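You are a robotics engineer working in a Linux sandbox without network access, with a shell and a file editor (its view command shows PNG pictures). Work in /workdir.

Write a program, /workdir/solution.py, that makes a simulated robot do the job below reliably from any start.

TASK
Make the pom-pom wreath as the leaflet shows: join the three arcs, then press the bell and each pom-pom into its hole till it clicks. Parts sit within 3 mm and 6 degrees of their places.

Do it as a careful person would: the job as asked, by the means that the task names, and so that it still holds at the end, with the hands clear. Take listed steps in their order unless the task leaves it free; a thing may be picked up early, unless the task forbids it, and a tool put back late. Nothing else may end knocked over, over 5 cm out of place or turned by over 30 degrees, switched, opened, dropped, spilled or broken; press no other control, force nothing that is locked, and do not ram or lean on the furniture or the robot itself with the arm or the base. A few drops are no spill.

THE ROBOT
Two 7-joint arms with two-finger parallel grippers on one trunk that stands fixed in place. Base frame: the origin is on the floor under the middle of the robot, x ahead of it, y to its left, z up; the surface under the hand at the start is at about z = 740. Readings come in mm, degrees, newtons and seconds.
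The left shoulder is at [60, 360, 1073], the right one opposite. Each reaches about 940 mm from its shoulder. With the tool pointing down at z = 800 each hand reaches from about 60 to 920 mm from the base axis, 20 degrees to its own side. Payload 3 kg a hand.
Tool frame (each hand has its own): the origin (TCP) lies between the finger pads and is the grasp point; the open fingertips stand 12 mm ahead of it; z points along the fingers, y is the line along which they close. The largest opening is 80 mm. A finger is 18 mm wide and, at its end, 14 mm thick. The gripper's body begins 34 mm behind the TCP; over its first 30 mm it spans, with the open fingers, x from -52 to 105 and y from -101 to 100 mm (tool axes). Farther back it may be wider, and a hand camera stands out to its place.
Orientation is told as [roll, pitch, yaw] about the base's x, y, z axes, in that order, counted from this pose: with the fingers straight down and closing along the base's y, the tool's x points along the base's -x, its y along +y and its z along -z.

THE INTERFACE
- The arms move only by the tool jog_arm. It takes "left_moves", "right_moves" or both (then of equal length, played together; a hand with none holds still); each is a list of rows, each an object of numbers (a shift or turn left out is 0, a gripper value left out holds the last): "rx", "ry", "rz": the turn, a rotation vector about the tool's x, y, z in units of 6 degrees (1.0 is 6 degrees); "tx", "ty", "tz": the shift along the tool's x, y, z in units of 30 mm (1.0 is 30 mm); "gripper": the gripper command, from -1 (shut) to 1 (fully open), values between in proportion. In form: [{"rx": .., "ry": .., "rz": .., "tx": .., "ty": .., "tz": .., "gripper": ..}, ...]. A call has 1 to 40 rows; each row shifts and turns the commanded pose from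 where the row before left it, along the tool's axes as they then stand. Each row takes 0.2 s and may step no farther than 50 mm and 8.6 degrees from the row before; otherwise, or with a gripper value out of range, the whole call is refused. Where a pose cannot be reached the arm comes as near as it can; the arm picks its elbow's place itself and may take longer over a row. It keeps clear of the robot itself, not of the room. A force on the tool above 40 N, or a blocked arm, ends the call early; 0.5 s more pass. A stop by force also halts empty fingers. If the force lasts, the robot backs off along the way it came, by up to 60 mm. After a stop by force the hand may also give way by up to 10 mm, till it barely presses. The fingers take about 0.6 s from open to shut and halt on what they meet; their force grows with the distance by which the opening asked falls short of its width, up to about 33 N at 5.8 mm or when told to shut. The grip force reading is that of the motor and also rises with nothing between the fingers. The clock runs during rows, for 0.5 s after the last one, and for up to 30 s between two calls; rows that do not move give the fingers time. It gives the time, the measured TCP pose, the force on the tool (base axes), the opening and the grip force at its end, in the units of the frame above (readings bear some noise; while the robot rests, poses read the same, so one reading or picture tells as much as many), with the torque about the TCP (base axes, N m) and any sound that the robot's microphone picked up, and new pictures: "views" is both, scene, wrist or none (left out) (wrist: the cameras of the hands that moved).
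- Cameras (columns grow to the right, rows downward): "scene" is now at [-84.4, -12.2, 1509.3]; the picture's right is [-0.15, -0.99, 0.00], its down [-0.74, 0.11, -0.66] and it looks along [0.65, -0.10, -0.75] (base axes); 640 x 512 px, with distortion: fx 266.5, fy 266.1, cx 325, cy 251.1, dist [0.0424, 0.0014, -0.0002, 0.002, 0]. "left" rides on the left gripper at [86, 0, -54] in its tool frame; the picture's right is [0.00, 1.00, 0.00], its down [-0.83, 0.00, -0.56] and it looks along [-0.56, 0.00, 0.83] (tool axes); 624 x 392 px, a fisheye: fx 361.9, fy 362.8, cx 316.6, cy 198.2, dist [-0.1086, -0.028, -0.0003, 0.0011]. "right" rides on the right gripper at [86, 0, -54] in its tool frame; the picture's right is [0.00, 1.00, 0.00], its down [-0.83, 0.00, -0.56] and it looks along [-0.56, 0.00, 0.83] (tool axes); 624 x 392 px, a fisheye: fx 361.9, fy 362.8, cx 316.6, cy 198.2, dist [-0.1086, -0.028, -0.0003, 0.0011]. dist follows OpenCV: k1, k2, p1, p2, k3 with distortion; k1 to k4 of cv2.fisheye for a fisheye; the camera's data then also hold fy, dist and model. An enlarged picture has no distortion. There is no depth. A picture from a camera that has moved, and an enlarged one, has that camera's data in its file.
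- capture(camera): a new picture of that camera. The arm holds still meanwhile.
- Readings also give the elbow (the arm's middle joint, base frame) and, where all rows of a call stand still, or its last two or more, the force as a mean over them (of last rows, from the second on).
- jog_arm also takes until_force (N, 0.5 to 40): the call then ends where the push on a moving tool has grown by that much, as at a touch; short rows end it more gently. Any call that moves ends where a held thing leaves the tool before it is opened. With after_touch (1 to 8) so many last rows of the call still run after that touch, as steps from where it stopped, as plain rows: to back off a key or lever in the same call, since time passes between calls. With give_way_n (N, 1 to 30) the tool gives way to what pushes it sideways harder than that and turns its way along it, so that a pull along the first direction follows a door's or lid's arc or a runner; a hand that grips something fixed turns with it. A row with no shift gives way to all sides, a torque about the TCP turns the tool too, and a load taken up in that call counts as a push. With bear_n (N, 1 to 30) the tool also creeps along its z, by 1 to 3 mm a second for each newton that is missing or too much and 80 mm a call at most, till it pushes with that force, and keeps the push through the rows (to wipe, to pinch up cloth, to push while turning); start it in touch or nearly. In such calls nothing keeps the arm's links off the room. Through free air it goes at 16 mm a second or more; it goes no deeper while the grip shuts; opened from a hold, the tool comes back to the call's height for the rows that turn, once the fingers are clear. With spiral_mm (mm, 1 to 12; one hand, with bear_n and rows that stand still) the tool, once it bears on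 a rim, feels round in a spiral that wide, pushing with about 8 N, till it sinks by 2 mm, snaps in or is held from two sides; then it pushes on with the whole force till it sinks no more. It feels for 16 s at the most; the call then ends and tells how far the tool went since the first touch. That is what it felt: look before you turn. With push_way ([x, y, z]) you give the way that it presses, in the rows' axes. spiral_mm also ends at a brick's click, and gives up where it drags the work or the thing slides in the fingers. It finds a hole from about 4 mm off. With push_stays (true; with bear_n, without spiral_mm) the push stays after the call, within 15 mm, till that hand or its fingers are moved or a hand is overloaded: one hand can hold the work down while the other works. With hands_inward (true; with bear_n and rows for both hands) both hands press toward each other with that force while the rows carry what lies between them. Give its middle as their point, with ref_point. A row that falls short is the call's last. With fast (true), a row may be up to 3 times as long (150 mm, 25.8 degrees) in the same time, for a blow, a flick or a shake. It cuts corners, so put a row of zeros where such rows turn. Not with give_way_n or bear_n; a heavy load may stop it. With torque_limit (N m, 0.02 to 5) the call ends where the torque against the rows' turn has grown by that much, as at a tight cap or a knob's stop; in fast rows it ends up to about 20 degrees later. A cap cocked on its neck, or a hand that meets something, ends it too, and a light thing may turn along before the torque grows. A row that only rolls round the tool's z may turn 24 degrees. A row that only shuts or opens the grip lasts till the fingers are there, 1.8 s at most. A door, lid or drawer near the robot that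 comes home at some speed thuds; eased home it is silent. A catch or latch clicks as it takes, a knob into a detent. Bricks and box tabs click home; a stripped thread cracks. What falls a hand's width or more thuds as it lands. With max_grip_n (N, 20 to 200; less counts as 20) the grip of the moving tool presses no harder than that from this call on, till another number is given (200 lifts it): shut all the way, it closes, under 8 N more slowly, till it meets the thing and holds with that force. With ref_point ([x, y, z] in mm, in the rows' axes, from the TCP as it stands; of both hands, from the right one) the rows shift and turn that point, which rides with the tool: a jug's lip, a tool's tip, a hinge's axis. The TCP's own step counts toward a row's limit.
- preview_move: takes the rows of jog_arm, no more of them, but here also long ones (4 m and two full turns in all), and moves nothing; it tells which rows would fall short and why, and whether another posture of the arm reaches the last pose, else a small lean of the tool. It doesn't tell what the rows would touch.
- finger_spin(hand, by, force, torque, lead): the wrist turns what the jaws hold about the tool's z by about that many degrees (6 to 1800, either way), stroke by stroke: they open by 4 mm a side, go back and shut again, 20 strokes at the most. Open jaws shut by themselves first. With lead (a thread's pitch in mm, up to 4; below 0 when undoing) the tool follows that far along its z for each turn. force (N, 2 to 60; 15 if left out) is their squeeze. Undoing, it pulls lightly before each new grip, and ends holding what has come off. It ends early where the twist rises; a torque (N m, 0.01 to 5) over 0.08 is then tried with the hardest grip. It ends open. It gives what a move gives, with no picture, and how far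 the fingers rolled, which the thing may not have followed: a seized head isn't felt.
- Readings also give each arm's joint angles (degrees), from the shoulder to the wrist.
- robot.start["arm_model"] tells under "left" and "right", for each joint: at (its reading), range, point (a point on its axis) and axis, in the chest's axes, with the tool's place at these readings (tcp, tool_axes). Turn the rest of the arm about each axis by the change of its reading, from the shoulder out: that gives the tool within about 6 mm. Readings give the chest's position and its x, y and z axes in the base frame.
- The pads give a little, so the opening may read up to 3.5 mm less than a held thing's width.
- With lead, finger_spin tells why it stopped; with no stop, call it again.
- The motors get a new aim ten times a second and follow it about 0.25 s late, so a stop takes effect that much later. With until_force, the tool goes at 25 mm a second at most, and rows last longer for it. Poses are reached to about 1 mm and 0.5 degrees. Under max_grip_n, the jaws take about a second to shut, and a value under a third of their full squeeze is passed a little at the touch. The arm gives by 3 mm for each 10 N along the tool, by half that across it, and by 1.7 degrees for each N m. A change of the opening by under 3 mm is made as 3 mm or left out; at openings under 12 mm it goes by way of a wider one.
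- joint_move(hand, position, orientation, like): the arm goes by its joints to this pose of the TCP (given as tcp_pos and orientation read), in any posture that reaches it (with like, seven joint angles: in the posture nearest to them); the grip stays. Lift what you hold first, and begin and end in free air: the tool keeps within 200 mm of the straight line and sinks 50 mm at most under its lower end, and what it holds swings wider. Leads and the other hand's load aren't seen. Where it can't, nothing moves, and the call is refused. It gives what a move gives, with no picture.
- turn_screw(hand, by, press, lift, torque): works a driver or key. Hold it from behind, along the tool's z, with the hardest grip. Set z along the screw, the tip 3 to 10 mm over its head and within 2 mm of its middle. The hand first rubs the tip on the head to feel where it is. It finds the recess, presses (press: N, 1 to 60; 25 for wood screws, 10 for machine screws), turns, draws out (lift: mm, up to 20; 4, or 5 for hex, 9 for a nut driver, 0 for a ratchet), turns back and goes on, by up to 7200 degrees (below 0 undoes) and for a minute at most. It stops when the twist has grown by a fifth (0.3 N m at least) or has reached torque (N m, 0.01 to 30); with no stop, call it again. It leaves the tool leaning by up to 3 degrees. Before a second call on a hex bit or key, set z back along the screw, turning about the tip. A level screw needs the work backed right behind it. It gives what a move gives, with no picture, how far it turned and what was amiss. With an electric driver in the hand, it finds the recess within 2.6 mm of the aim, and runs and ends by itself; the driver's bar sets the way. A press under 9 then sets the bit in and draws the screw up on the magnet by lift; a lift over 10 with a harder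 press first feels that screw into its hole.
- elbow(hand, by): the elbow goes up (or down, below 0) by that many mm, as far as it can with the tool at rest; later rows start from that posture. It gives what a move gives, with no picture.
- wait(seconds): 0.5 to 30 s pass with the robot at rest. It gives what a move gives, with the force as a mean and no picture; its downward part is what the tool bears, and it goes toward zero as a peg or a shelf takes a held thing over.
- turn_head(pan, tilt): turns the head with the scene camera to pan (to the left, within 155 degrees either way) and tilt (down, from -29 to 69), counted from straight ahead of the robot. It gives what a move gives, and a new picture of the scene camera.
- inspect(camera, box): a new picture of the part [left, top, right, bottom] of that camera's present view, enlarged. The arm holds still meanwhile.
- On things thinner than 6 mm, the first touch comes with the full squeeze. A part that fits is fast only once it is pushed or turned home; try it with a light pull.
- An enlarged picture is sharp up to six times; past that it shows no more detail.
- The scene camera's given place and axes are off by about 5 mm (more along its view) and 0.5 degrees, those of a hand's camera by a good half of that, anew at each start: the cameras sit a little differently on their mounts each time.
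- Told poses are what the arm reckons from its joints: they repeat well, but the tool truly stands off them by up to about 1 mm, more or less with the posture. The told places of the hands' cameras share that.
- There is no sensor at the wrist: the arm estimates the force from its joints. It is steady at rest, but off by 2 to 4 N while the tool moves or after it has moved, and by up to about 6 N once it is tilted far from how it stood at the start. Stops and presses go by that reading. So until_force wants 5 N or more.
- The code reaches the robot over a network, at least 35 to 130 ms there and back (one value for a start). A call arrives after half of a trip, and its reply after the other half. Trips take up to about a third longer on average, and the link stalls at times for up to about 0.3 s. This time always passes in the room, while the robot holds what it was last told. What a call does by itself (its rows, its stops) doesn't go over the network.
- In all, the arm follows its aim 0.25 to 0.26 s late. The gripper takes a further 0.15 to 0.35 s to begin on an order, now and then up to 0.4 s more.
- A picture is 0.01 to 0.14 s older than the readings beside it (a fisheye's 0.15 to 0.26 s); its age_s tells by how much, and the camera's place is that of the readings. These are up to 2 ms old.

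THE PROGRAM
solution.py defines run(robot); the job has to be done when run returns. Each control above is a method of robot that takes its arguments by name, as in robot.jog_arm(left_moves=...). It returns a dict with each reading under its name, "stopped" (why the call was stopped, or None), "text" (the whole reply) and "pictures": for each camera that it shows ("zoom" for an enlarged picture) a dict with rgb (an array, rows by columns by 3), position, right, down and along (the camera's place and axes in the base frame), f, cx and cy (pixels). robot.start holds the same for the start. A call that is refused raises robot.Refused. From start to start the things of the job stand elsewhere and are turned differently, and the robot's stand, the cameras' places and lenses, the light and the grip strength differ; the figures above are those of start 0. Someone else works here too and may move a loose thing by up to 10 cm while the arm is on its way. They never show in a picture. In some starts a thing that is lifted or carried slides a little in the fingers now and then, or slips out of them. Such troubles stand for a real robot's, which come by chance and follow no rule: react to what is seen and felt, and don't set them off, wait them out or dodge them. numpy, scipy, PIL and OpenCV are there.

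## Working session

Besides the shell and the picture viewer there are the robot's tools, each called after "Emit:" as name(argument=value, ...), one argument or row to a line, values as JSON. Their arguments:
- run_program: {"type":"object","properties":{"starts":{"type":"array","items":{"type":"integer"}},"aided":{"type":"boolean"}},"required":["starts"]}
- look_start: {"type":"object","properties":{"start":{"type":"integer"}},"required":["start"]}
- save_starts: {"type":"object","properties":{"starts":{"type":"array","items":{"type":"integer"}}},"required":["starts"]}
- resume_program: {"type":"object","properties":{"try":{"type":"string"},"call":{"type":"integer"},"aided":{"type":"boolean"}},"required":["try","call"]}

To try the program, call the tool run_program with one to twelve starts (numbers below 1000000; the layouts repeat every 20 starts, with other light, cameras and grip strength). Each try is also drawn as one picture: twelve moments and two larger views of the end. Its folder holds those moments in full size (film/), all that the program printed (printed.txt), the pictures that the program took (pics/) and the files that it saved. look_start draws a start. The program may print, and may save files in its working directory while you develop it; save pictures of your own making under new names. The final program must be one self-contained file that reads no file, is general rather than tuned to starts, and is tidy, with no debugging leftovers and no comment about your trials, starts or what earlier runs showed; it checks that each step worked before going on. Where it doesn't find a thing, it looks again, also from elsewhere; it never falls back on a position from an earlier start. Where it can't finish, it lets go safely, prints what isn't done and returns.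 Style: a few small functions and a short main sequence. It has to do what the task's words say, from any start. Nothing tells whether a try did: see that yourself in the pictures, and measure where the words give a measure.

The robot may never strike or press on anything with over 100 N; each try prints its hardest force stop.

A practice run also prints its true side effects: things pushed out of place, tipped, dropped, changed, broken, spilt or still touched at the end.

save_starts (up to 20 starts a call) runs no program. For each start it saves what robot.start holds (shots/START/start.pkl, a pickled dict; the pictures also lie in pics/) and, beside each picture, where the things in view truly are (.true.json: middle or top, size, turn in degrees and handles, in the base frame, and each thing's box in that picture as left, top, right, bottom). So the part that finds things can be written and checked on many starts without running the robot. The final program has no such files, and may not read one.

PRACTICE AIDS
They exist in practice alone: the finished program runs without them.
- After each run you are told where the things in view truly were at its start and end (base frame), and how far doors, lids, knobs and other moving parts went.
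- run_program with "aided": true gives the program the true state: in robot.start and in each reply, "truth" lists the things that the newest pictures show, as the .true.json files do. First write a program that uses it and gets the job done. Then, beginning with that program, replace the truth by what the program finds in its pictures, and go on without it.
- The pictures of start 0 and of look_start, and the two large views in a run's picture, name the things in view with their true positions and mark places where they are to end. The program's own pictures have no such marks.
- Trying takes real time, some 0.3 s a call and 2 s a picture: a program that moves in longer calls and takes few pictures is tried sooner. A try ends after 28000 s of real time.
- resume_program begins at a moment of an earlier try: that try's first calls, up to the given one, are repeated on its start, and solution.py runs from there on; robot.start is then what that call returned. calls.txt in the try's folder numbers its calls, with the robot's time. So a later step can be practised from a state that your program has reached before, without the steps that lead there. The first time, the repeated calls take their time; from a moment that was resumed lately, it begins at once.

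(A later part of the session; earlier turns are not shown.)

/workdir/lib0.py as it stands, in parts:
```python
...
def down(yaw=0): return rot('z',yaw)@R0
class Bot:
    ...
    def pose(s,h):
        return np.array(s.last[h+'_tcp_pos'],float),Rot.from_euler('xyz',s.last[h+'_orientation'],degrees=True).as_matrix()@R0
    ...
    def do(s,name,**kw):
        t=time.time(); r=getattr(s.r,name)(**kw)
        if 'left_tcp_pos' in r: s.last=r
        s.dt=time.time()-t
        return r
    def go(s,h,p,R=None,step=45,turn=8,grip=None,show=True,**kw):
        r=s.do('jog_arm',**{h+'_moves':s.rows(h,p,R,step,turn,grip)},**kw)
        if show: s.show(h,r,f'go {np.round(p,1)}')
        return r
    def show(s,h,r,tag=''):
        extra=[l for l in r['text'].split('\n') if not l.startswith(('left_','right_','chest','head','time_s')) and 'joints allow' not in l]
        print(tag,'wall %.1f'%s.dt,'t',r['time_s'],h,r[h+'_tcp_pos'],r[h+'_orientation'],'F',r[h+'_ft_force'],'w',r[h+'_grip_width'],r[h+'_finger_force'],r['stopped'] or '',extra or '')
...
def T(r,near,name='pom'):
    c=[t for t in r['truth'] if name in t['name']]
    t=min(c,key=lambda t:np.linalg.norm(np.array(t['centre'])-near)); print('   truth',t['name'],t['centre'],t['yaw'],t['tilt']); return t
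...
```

Emit:
resume_program(
  try="006_start0",
  call=50,
  aided=true,
)

```text
start 0: the program ran to its end; ended at 57 s after 8 calls; force stops 0; side effects: wreath white1 is still touched; picture: runs/007_start0/film.png
truly, at the start (base frame, mm): hanger arc middle [728.0, -17.0, 746.0], turned -73.0 degrees; wreath arc middle [468.0, -3.0, 746.0], turned 3.0 degrees; wreath arc middle [648.0, -185.0, 746.0], turned -179.0 degrees; big white pom-pom middle [539.0, 131.0, 760.0], turned -111.0 degrees; wreath bell middle [669.0, -192.0, 770.0], turned 21.0 degrees; big white pom-pom middle [743.0, 109.0, 760.0], turned 103.0 degrees; big green pom-pom middle [809.0, -313.0, 760.0], turned -179.0 degrees; big white pom-pom middle [767.0, -227.0, 760.0], turned -42.0 degrees; big red pom-pom middle [815.0, 50.0, 757.0], turned -101.0 degrees; big white pom-pom middle [887.0, 324.0, 757.0], turned 143.0 degrees; big green pom-pom middle [665.0, -14.0, 760.0], turned -37.0 degrees; big white pom-pom middle [566.0, -433.0, 760.0], turned -121.0 degrees; big red pom-pom middle [682.0, -241.0, 757.0], turned 106.0 degrees; big white pom-pom middle [798.0, -401.0, 760.0], turned -160.0 degrees; big green pom-pom middle [634.0, -80.0, 760.0], turned -160.0 degrees; pom-pom block middle [656.0, -329.0, 751.0], turned -91.0 degrees
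truly, at the end (base frame, mm): hanger arc middle [728.0, -17.0, 746.0], turned -73.0 degrees; wreath arc middle [468.0, -4.0, 746.0], turned 3.0 degrees; wreath arc middle [648.0, -185.0, 746.0], turned -179.0 degrees; big white pom-pom middle [490.0, 13.0, 786.0], turned 90.0 degrees; wreath bell middle [669.0, -192.0, 770.0], turned 21.0 degrees; big white pom-pom middle [743.0, 109.0, 760.0], turned 103.0 degrees; big green pom-pom middle [809.0, -313.0, 760.0], turned -179.0 degrees; big white pom-pom middle [767.0, -227.0, 760.0], turned -42.0 degrees; big red pom-pom middle [815.0, 50.0, 757.0], turned -101.0 degrees; big white pom-pom middle [887.0, 324.0, 757.0], turned 143.0 degrees; big green pom-pom middle [665.0, -14.0, 760.0], turned -37.0 degrees; big white pom-pom middle [566.0, -433.0, 760.0], turned -121.0 degrees; big red pom-pom middle [682.0, -241.0, 757.0], turned 106.0 degrees; big green pom-pom middle [634.0, -80.0, 760.0], turned -160.0 degrees; pom-pom block middle [715.0, 256.0, 751.0], turned -79.0 degrees; pom-pom block middle [656.0, -329.0, 751.0], turned -91.0 degrees
'left_orientation', 'left_ft_force', 'left_ft_torque', 'left_grip_width', 'left_finger_force', 'left_joint angles', 'left_elbow', 'right_tcp_pos', 'right_orientation', 'right_ft_force', 'right_ft_torque', 'right_grip_width', 'right_finger_force', 'right_joint angles', 'right_elbow', "right joints allow a turn about the tool's z of", 'chest position', 'chest axes', 'head pan, tilt', 'truth', 'pictures', 'arm_model']
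step wall 1.2 t 52.4 right [491.5, 14.4, 772.9] [-0.1, 0.0, 90.2] F [-1.3, -4.5, 11.9] w 39.2 33.0  
step wall 1.1 t 53.3 right [491.5, 14.4, 772.9] [-0.2, 0.0, 90.2] F [-0.4, -4.2, 15.3] w 39.2 33.5  
step wall 1.0 t 54.1 right [491.5, 14.4, 772.9] [-0.2, 0.0, 90.2] F [-1.1, -4.7, 17.7] w 39.2 33.1  
step wall 1.2 t 55.0 right [491.6, 14.5, 772.9] [-0.2, -0.1, 90.2] F [-2.5, -6.1, 22.0] w 39.2 32.8  
step wall 2.6 t 55.8 right [491.6, 14.5, 772.9] [-0.2, -0.1, 90.2] F [-3.2, -6.7, 24.6] w 39.2 33.3  
time_s: 55.8
left_tcp_pos: [479.5, 249.7, 949.7]
left_orientation: [0.2, 0.0, -89.8]
left_ft_force: [0.3, -0.8, -0.9]
left_ft_torque: [0.14, -0.14, -0.01]
left_grip_width: 29.6
left_finger_force: 0.1
left_joint angles: [-108.4, 15.2, 121.7, 147.7, -19.5, 41.9, -60.7]
left_elbow: [113.9, 421.1, 1388.9]
right_tcp_pos: [491.6, 14.5, 772.9]
right_orientation: [-0.2, -0.1, 90.2]
right_ft_force: [-3.2, -6.7, 24.6]
right_ft_torque: [0.11, 0.09, 0.17]
right_grip_width: 39.2
right_finger_force: 33.3
right_joint angles: [52.5, 34.2, -10.5, 120.7, 13.4, 26.0, -58.4]
right_elbow: [221.0, -174.9, 1289.2]
right joints allow a turn about the tool's z of: [210.0, -200.0]
chest position: [-0.5, 0.1, 1073.1]
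chest axes: [[1.0, 0.0, 0.0005], [0.0, 1.0, 0.0001], [-0.0005, -0.0001, 1.0]]
head pan, tilt: [-8.7, 48.7]
dict_keys(['stopped', 'text', 'time_s', 'left_tcp_pos', 'left_orientation', 'left_ft_force', 'left_ft_torque', 'left_grip_width', 'left_finger_force', 'left_joint angles', 'left_elbow', 'right_tcp_pos', 'right_orientation', 'right_ft_force', 'right_ft_torque', 'right_grip_width', 'right_finger_force', 'right_joint angles', 'right_elbow', "right joints allow a turn about the tool's z of", 'chest position', 'chest axes', 'head pan, tilt', 'truth', 'pictures'])
   truth big white pom-pom [491.0, 14.0, 768.0] 90.0 0
   truth wreath arc [469.0, -3.0, 746.0] 3.0 0
lift wall 1.6 t 57.1 right [490.8, 13.9, 791.1] [-0.1, 0.1, 90.2] F [0.7, -0.7, -1.0] w 39.2 33.0  
   truth big white pom-pom [490.0, 13.0, 786.0] 90.0 0
   truth wreath arc [468.0, -4.0, 746.0] 3.0 0
```

```bash
cd /workdir; cat > exp.py <<'E'
def run(robot):
    b=Bot(robot)
    h=np.array([444.5,11.8,0])
    b.go('right',h+[0,0,790],down(90),step=20)
    b.go('right',h+[0,0,782],down(90),step=20)
    for i in range(12):
        r=b.do('jog_arm',right_moves=[{'tz':1.5/30}]); b.show('right',r,'step')
    r=b.r.capture(camera='right'); T(r,h+[0,0,780]); T(r,h+[0,0,746],'arc')
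    r=b.do('jog_arm',right_moves=[{'tz':-10/30}]*3); b.show('right',r,'lift')
    r=b.r.capture(camera='right'); T(r,h+[0,0,780]); T(r,h+[0,0,746],'arc')
E
cat lib0.py exp.py > solution.py
```

```text
(no output)
```

Emit:
resume_program(
  try="005_start0",
  call=31,
  aided=true,
)

```text
start 0: the program ran to its end; ended at 48 s after 17 calls; force stops 0; side effects: wreath white1 is still touched; picture: runs/008_start0/film.png
truly, at the start (base frame, mm): hanger arc middle [728.0, -17.0, 746.0], turned -73.0 degrees; wreath arc middle [468.0, -3.0, 746.0], turned 3.0 degrees; wreath arc middle [648.0, -185.0, 746.0], turned -179.0 degrees; big white pom-pom middle [539.0, 131.0, 760.0], turned -111.0 degrees; wreath bell middle [669.0, -192.0, 770.0], turned 21.0 degrees; big white pom-pom middle [743.0, 109.0, 760.0], turned 103.0 degrees; big green pom-pom middle [809.0, -313.0, 760.0], turned -179.0 degrees; big white pom-pom middle [767.0, -227.0, 760.0], turned -42.0 degrees; big red pom-pom middle [815.0, 50.0, 757.0], turned -101.0 degrees; big white pom-pom middle [887.0, 324.0, 757.0], turned 143.0 degrees; big green pom-pom middle [665.0, -14.0, 760.0], turned -37.0 degrees; big white pom-pom middle [566.0, -433.0, 760.0], turned -121.0 degrees; big red pom-pom middle [682.0, -241.0, 757.0], turned 106.0 degrees; big white pom-pom middle [798.0, -401.0, 760.0], turned -160.0 degrees; big green pom-pom middle [634.0, -80.0, 760.0], turned -160.0 degrees; pom-pom block middle [656.0, -329.0, 751.0], turned -91.0 degrees
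truly, at the end (base frame, mm): hanger arc middle [728.0, -17.0, 746.0], turned -73.0 degrees; wreath arc middle [468.0, -3.0, 767.0], turned 2.0 degrees; wreath arc middle [648.0, -185.0, 746.0], turned -179.0 degrees; big white pom-pom middle [444.0, 11.0, 789.0], turned 90.0 degrees; big white pom-pom middle [743.0, 109.0, 760.0], turned 103.0 degrees; big green pom-pom middle [809.0, -313.0, 760.0], turned -179.0 degrees; big white pom-pom middle [767.0, -227.0, 760.0], turned -42.0 degrees; big red pom-pom middle [815.0, 50.0, 757.0], turned -101.0 degrees; big white pom-pom middle [887.0, 324.0, 757.0], turned 143.0 degrees; big green pom-pom middle [665.0, -14.0, 760.0], turned -37.0 degrees; big red pom-pom middle [682.0, -241.0, 757.0], turned 106.0 degrees; big green pom-pom middle [634.0, -80.0, 760.0], turned -160.0 degrees; pom-pom block middle [715.0, 256.0, 751.0], turned -79.0 degrees; pom-pom block middle [656.0, -329.0, 751.0], turned -91.0 degrees; mitten arm middle [435.0, 620.0, 784.0], turned -90.0 degrees; tall fir tree middle [540.0, 620.0, 798.0], turned -90.0 degrees
go [444.5  11.8 790. ] wall 1.5 t 35.7 right [444.6, 10.7, 789.8] [-0.1, 0.1, 90.2] F [1.1, 0.5, 0.5] w 39.2 33.1  
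go [444.5  11.8 782. ] wall 1.1 t 36.5 right [445.3, 12.8, 782.1] [-0.1, 0.1, 90.2] F [1.2, -1.0, 2.7] w 39.2 32.8  
step wall 1.2 t 37.4 right [445.0, 12.7, 781.0] [-0.1, 0.1, 90.2] F [2.1, -1.2, 4.6] w 39.2 32.9  
step wall 1.1 t 38.2 right [445.0, 12.7, 780.4] [-0.1, 0.1, 90.2] F [0.9, -2.0, 6.3] w 39.2 32.8  
step wall 1.2 t 39.0 right [444.9, 12.8, 779.0] [-0.1, 0.1, 90.2] F [0.1, -1.8, 5.4] w 39.2 33.2  
step wall 1.4 t 39.9 right [444.9, 12.7, 778.5] [-0.2, 0.0, 90.2] F [0.0, 0.7, 6.7] w 39.2 33.0  
step wall 2.0 t 40.7 right [445.1, 13.0, 777.7] [-0.1, 0.1, 90.2] F [-0.6, -2.6, 7.9] w 39.2 32.9  
step wall 1.6 t 41.5 right [445.0, 12.9, 777.3] [-0.2, 0.0, 90.2] F [-0.9, -0.7, 11.3] w 39.2 33.3  
step wall 1.6 t 42.3 right [445.0, 12.9, 777.1] [-0.1, 0.0, 90.2] F [-1.1, -0.8, 12.2] w 39.2 33.1  
step wall 1.5 t 43.2 right [445.1, 13.1, 773.1] [-0.2, 0.0, 90.2] F [0.2, 0.5, 7.7] w 39.2 33.0  ['heard: snap']
step wall 1.5 t 44.1 right [445.1, 13.1, 773.1] [-0.1, 0.0, 90.2] F [-0.9, -0.6, 11.4] w 39.2 33.0  
step wall 1.5 t 44.9 right [445.1, 13.1, 773.1] [-0.1, 0.0, 90.2] F [-2.4, -2.0, 16.2] w 39.2 32.4  
step wall 2.4 t 45.7 right [445.2, 13.1, 773.0] [-0.1, 0.0, 90.2] F [-3.0, -2.7, 18.8] w 39.2 33.2  
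step wall 1.7 t 46.6 right [445.2, 13.2, 773.0] [-0.1, 0.0, 90.2] F [-4.3, -3.8, 23.6] w 39.2 33.2  
   truth big white pom-pom [445.0, 12.0, 768.0] 90.0 0
   truth wreath arc [468.0, -2.0, 746.0] 3.0 0
lift wall 1.6 t 47.9 right [444.6, 12.0, 793.9] [0.0, 0.0, 89.7] F [2.7, 1.1, -1.9] w 39.2 32.8  
   truth big white pom-pom [444.0, 11.0, 789.0] 90.0 0
   truth wreath arc [467.0, -3.0, 767.0] 2.0 0
```

```bash
cd /workdir
cat > exp.py <<'E'
def run(robot):
    b=Bot(robot)
    h=np.array([444.5,12.0,0])
    cmd=b.pose('right')[0]
    def mv(p,**kw):
        nonlocal cmd
        d=down(90).T@(p-cmd); n=int(np.ceil(np.linalg.norm(d)/kw.pop('step',20)))
        r=b.do('jog_arm',right_moves=[dict(tx=d[0]/n/30,ty=d[1]/n/30,tz=d[2]/n/30)]*n,**kw); cmd=p.copy()
        if r['stopped']: cmd=b.pose('right')[0]
        return r
    for off in ([0,0],[4,0],[-4,0],[0,4],[0,-4],[3,0],[-3,0],[0,3],[0,-3],[2,0],[-2,0],[0,2],[0,-2]):
        p=h+[*off,788]; r=mv(p); b.show('right',r,f'above {off}')
        r=mv(p+[0,0,-10.5],step=2); b.show('right',r,f'   press')
        mv(p)
    r=b.r.capture(camera='right'); T(r,h+[0,0,780]); T(r,h+[0,0,746],'arc')
    p=h+[3,2,784]; mv(p)
    r=b.do('jog_arm',right_moves=[{}]*3,bear_n=18,spiral_mm=6); b.show('right',r,'spiral')
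    r=b.r.capture(camera='right'); T(r,h+[0,0,780]); T(r,h+[0,0,746],'arc')
E
cat lib0.py exp.py > solution.py
```

```text
(no output)
```

Emit:
resume_program(
  try="005_start0",
  call=31,
  aided=true,
)

```text
start 0: the program ran to its end; ended at 99 s after 43 calls; force stops 0; side effects: wreath white1 is still touched; picture: runs/009_start0/film.png
truly, at the start (base frame, mm): hanger arc middle [728.0, -17.0, 746.0], turned -73.0 degrees; wreath arc middle [468.0, -3.0, 746.0], turned 3.0 degrees; wreath arc middle [648.0, -185.0, 746.0], turned -179.0 degrees; big white pom-pom middle [539.0, 131.0, 760.0], turned -111.0 degrees; wreath bell middle [669.0, -192.0, 770.0], turned 21.0 degrees; big white pom-pom middle [743.0, 109.0, 760.0], turned 103.0 degrees; big green pom-pom middle [809.0, -313.0, 760.0], turned -179.0 degrees; big white pom-pom middle [767.0, -227.0, 760.0], turned -42.0 degrees; big red pom-pom middle [815.0, 50.0, 757.0], turned -101.0 degrees; big white pom-pom middle [887.0, 324.0, 757.0], turned 143.0 degrees; big green pom-pom middle [665.0, -14.0, 760.0], turned -37.0 degrees; big white pom-pom middle [566.0, -433.0, 760.0], turned -121.0 degrees; big red pom-pom middle [682.0, -241.0, 757.0], turned 106.0 degrees; big white pom-pom middle [798.0, -401.0, 760.0], turned -160.0 degrees; big green pom-pom middle [634.0, -80.0, 760.0], turned -160.0 degrees; pom-pom block middle [656.0, -329.0, 751.0], turned -91.0 degrees
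truly, at the end (base frame, mm): hanger arc middle [728.0, -17.0, 746.0], turned -73.0 degrees; wreath arc middle [475.0, -6.0, 746.0], turned 4.0 degrees; wreath arc middle [648.0, -185.0, 746.0], turned -179.0 degrees; big white pom-pom middle [451.0, 9.0, 772.0], turned 90.0 degrees; big white pom-pom middle [743.0, 109.0, 760.0], turned 103.0 degrees; big green pom-pom middle [809.0, -313.0, 760.0], turned -179.0 degrees; big white pom-pom middle [767.0, -227.0, 760.0], turned -42.0 degrees; big red pom-pom middle [815.0, 50.0, 757.0], turned -101.0 degrees; big white pom-pom middle [887.0, 324.0, 757.0], turned 143.0 degrees; big green pom-pom middle [665.0, -14.0, 760.0], turned -37.0 degrees; big red pom-pom middle [682.0, -241.0, 757.0], turned 106.0 degrees; big green pom-pom middle [634.0, -80.0, 760.0], turned -160.0 degrees; pom-pom block middle [715.0, 256.0, 751.0], turned -79.0 degrees; pom-pom block middle [656.0, -329.0, 751.0], turned -91.0 degrees; mitten arm middle [435.0, 620.0, 784.0], turned -90.0 degrees; tall fir tree middle [540.0, 620.0, 798.0], turned -90.0 degrees
 14.7] w 39.2 33.3  
above [0, 4] wall 1.0 t 46.2 right [444.8, 15.3, 787.0] [0.3, -0.1, 89.7] F [2.1, -1.8, 1.4] w 39.2 32.9  
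   press wall 2.0 t 48.0 right [445.1, 16.1, 782.9] [0.2, -0.1, 89.7] F [-0.4, -3.1, 13.3] w 39.2 32.6  
above [0, -4] wall 1.0 t 49.7 right [444.5, 8.0, 787.0] [0.3, -0.1, 89.8] F [1.8, -0.8, 0.9] w 39.2 32.6  
   press wall 3.7 t 51.5 right [444.7, 8.4, 782.6] [0.3, -0.2, 89.8] F [-2.0, -0.3, 14.5] w 39.2 33.4  
above [3, 0] wall 1.3 t 53.2 right [447.1, 11.9, 786.8] [0.3, -0.1, 89.7] F [1.1, -1.0, -1.8] w 39.2 33.2  
   press wall 2.4 t 55.0 right [448.0, 12.4, 782.8] [0.3, -0.2, 89.8] F [-4.3, -5.3, 14.7] w 39.2 33.0  
above [-3, 0] wall 1.1 t 56.7 right [441.5, 11.6, 787.0] [0.3, -0.1, 89.7] F [1.3, 1.3, 0.1] w 39.2 33.0  
   press wall 2.0 t 58.5 right [442.3, 12.4, 783.0] [0.2, -0.2, 89.7] F [-0.8, -2.2, 15.9] w 39.2 32.9  
above [0, 3] wall 0.9 t 60.2 right [444.7, 15.2, 785.9] [0.3, -0.1, 89.7] F [-0.1, -0.1, 0.2] w 39.2 33.2  
   press wall 3.3 t 62.0 right [445.2, 15.6, 782.7] [0.2, -0.2, 89.7] F [-2.8, -1.7, 15.9] w 39.2 33.0  
above [0, -3] wall 1.4 t 63.7 right [444.7, 8.8, 786.0] [0.3, -0.1, 89.7] F [0.1, -0.5, 2.0] w 39.2 32.7  
   press wall 2.8 t 65.5 right [444.9, 9.1, 783.0] [0.2, -0.2, 89.7] F [-2.9, -1.5, 19.6] w 39.2 32.9  
above [2, 0] wall 1.3 t 67.2 right [446.2, 11.9, 785.4] [0.3, -0.1, 89.7] F [1.8, 0.1, -0.3] w 39.2 33.4  
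   press wall 3.0 t 69.0 right [446.4, 12.2, 778.1] [0.3, -0.2, 89.7] F [0.1, -0.1, 8.1] w 39.2 32.7  
above [-2, 0] wall 1.2 t 70.9 right [442.0, 11.5, 784.6] [0.3, -0.1, 89.8] F [1.3, 0.6, 0.3] w 39.2 33.3  
   press wall 3.7 t 72.7 right [442.6, 12.5, 778.1] [0.3, -0.2, 89.8] F [1.2, 1.8, 8.1] w 39.2 33.3  
above [0, 2] wall 0.9 t 74.3 right [444.2, 13.5, 784.5] [0.3, -0.1, 89.8] F [0.2, 0.8, 0.1] w 39.2 32.7  
   press wall 2.6 t 76.2 right [444.5, 14.2, 778.1] [0.2, -0.2, 89.8] F [0.4, -0.4, 8.2] w 39.2 32.3  
above [0, -2] wall 1.3 t 77.9 right [443.9, 10.0, 784.4] [0.3, -0.1, 89.7] F [0.8, 2.2, -1.0] w 39.2 33.2  
   press wall 3.1 t 79.7 right [444.5, 10.2, 777.9] [0.3, -0.2, 89.8] F [-1.4, -0.2, 8.5] w 39.2 32.7  
   truth big white pom-pom [444.0, 9.0, 779.0] 90.0 1
   truth wreath arc [467.0, -5.0, 750.0] 5.0 4
spiral wall 35.3 t 98.8 right [451.6, 9.1, 777.4] [0.1, -0.2, 89.8] F [2.4, -0.1, 9.9] w 39.2 33.2  ['the right tool went since the first touch: [4.1, -4.1, -1.0]']
   truth big white pom-pom [451.0, 9.0, 772.0] 90.0 1
   truth wreath arc [475.0, -6.0, 746.0] 4.0 0
```

```bash
cd /workdir; head -14 runs/009*/printed.txt | cut -c1-140
```

```text
above [0, 0] wall 2.0 t 35.7 right [444.2, 11.7, 788.3] [0.3, -0.1, 89.7] F [0.8, 0.7, 0.3] w 39.2 33.5  
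   press wall 2.4 t 37.5 right [444.8, 12.4, 779.7] [0.2, -0.2, 89.8] F [0.2, 0.1, 6.6] w 39.2 33.2  
above [4, 0] wall 0.9 t 39.2 right [448.8, 11.2, 787.9] [0.3, -0.1, 89.7] F [-0.8, -0.7, -0.4] w 39.2 33.1  
   press wall 2.9 t 41.0 right [449.0, 11.8, 782.9] [0.2, -0.1, 89.7] F [-2.7, -2.1, 14.4] w 39.2 32.8  
above [-4, 0] wall 1.2 t 42.7 right [441.0, 11.7, 788.2] [0.3, -0.1, 89.8] F [1.8, -0.5, 0.2] w 39.2 32.9  
   press wall 2.1 t 44.5 right [441.0, 12.2, 783.0] [0.2, -0.1, 89.7] F [0.6, -3.9, 14.7] w 39.2 33.3  
above [0, 4] wall 1.0 t 46.2 right [444.8, 15.3, 787.0] [0.3, -0.1, 89.7] F [2.1, -1.8, 1.4] w 39.2 32.9  
   press wall 2.0 t 48.0 right [445.1, 16.1, 782.9] [0.2, -0.1, 89.7] F [-0.4, -3.1, 13.3] w 39.2 32.6  
above [0, -4] wall 1.0 t 49.7 right [444.5, 8.0, 787.0] [0.3, -0.1, 89.8] F [1.8, -0.8, 0.9] w 39.2 32.6  
   press wall 3.7 t 51.5 right [444.7, 8.4, 782.6] [0.3, -0.2, 89.8] F [-2.0, -0.3, 14.5] w 39.2 33.4  
above [3, 0] wall 1.3 t 53.2 right [447.1, 11.9, 786.8] [0.3, -0.1, 89.7] F [1.1, -1.0, -1.8] w 39.2 33.2  
   press wall 2.4 t 55.0 right [448.0, 12.4, 782.8] [0.3, -0.2, 89.8] F [-4.3, -5.3, 14.7] w 39.2 33.0  
above [-3, 0] wall 1.1 t 56.7 right [441.5, 11.6, 787.0] [0.3, -0.1, 89.7] F [1.3, 1.3, 0.1] w 39.2 33.0  
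   press wall 2.0 t 58.5 right [442.3, 12.4, 783.0] [0.2, -0.2, 89.7] F [-0.8, -2.2, 15.9] w 39.2 32.9  
```

```bash
cd /workdir
cat > lib1.py <<'E'
import numpy as np, pickle, time
from scipy.spatial.transform import Rotation as Rot
R0=np.diag([-1.,1,-1])
def rot(axis,deg): return Rot.from_euler(axis,deg,degrees=True).as_matrix()
def down(yaw=0,pitch=0): return rot('z',yaw)@R0@rot('y',pitch)
class Bot:
    def __init__(s,robot):
        s.r=robot; s.last=robot.start; s.aim={h:s.pose(h) for h in ('left','right')}
    def pose(s,h):
        return np.array(s.last[h+'_tcp_pos'],float),Rot.from_euler('xyz',s.last[h+'_orientation'],degrees=True).as_matrix()@R0
    def go(s,goals,step=48,turn=8.4,grip=None,rest=1,**kw):
        n=1
        for h,(p,R) in goals.items():
            p0,Ra=s.aim[h]
            n=max(n,np.ceil(np.linalg.norm(p-p0)/step),np.ceil(np.degrees(Rot.from_matrix(Ra.T@R).magnitude())/turn))
        n=int(n)
        for h,(p,R) in goals.items():
            p0,Ra=s.aim[h]; rv=Rot.from_matrix(Ra.T@R).as_rotvec(); out=[]
            for i in range(n):
                Ri=Ra@Rot.from_rotvec(rv*i/n).as_matrix()
                row=dict(zip(('tx','ty','tz','rx','ry','rz'),map(float,[*(Ri.T@(p-p0)/n/30),*(np.degrees(rv)/n/6)])))
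                if grip is not None: row['gripper']=grip/40-1
                out.append(row)
            kw[h+'_moves']=out+[{}]*rest; s.aim[h]=(np.array(p,float),R)
        s.last=r=s.r.jog_arm(**kw)
        if r['stopped']:
            for h in goals: s.aim[h]=s.pose(h)
        return r
    def show(s,h,tag=''):
        r=s.last
        extra=[l for l in r['text'].split('\n') if not l.startswith(('left_','right_','chest','head','time_s')) and 'joints allow' not in l]
        print(tag,'t',r['time_s'],h,r[h+'_tcp_pos'],r[h+'_orientation'],'F',r[h+'_ft_force'],'w',r[h+'_grip_width'],r['stopped'] or '',extra or '')
E
cat > exp.py <<'E'
def run(robot):
    b=Bot(robot); A=np.array; Z=1010
    t=time.time()
    for L,Rr in (((420,420,0,15),(420,-100,0,15)),((660,420,0,8),(660,-100,0,8)),((660,100,0,8),(660,-420,0,8)),((420,100,0,15),(420,-420,0,15)),
                 ((560,170,-90,15),(560,-170,90,15)),((560,200,-180,0),(560,-200,180,0))):
        r=b.go({'left':(A([L[0],L[1],Z]),down(*L[2:])),'right':(A([Rr[0],Rr[1],Z]),down(*Rr[2:]))},grip=2,rest=3,views='wrist')
        extra=[l for l in r['text'].split('\n') if not l.startswith(('left_','right_','chest','head','time_s')) and 'joints allow' not in l]
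        if extra: print(extra)
    print(time.time()-t)
E
cat lib1.py exp.py > solution.py
```

```text
(no output)
```

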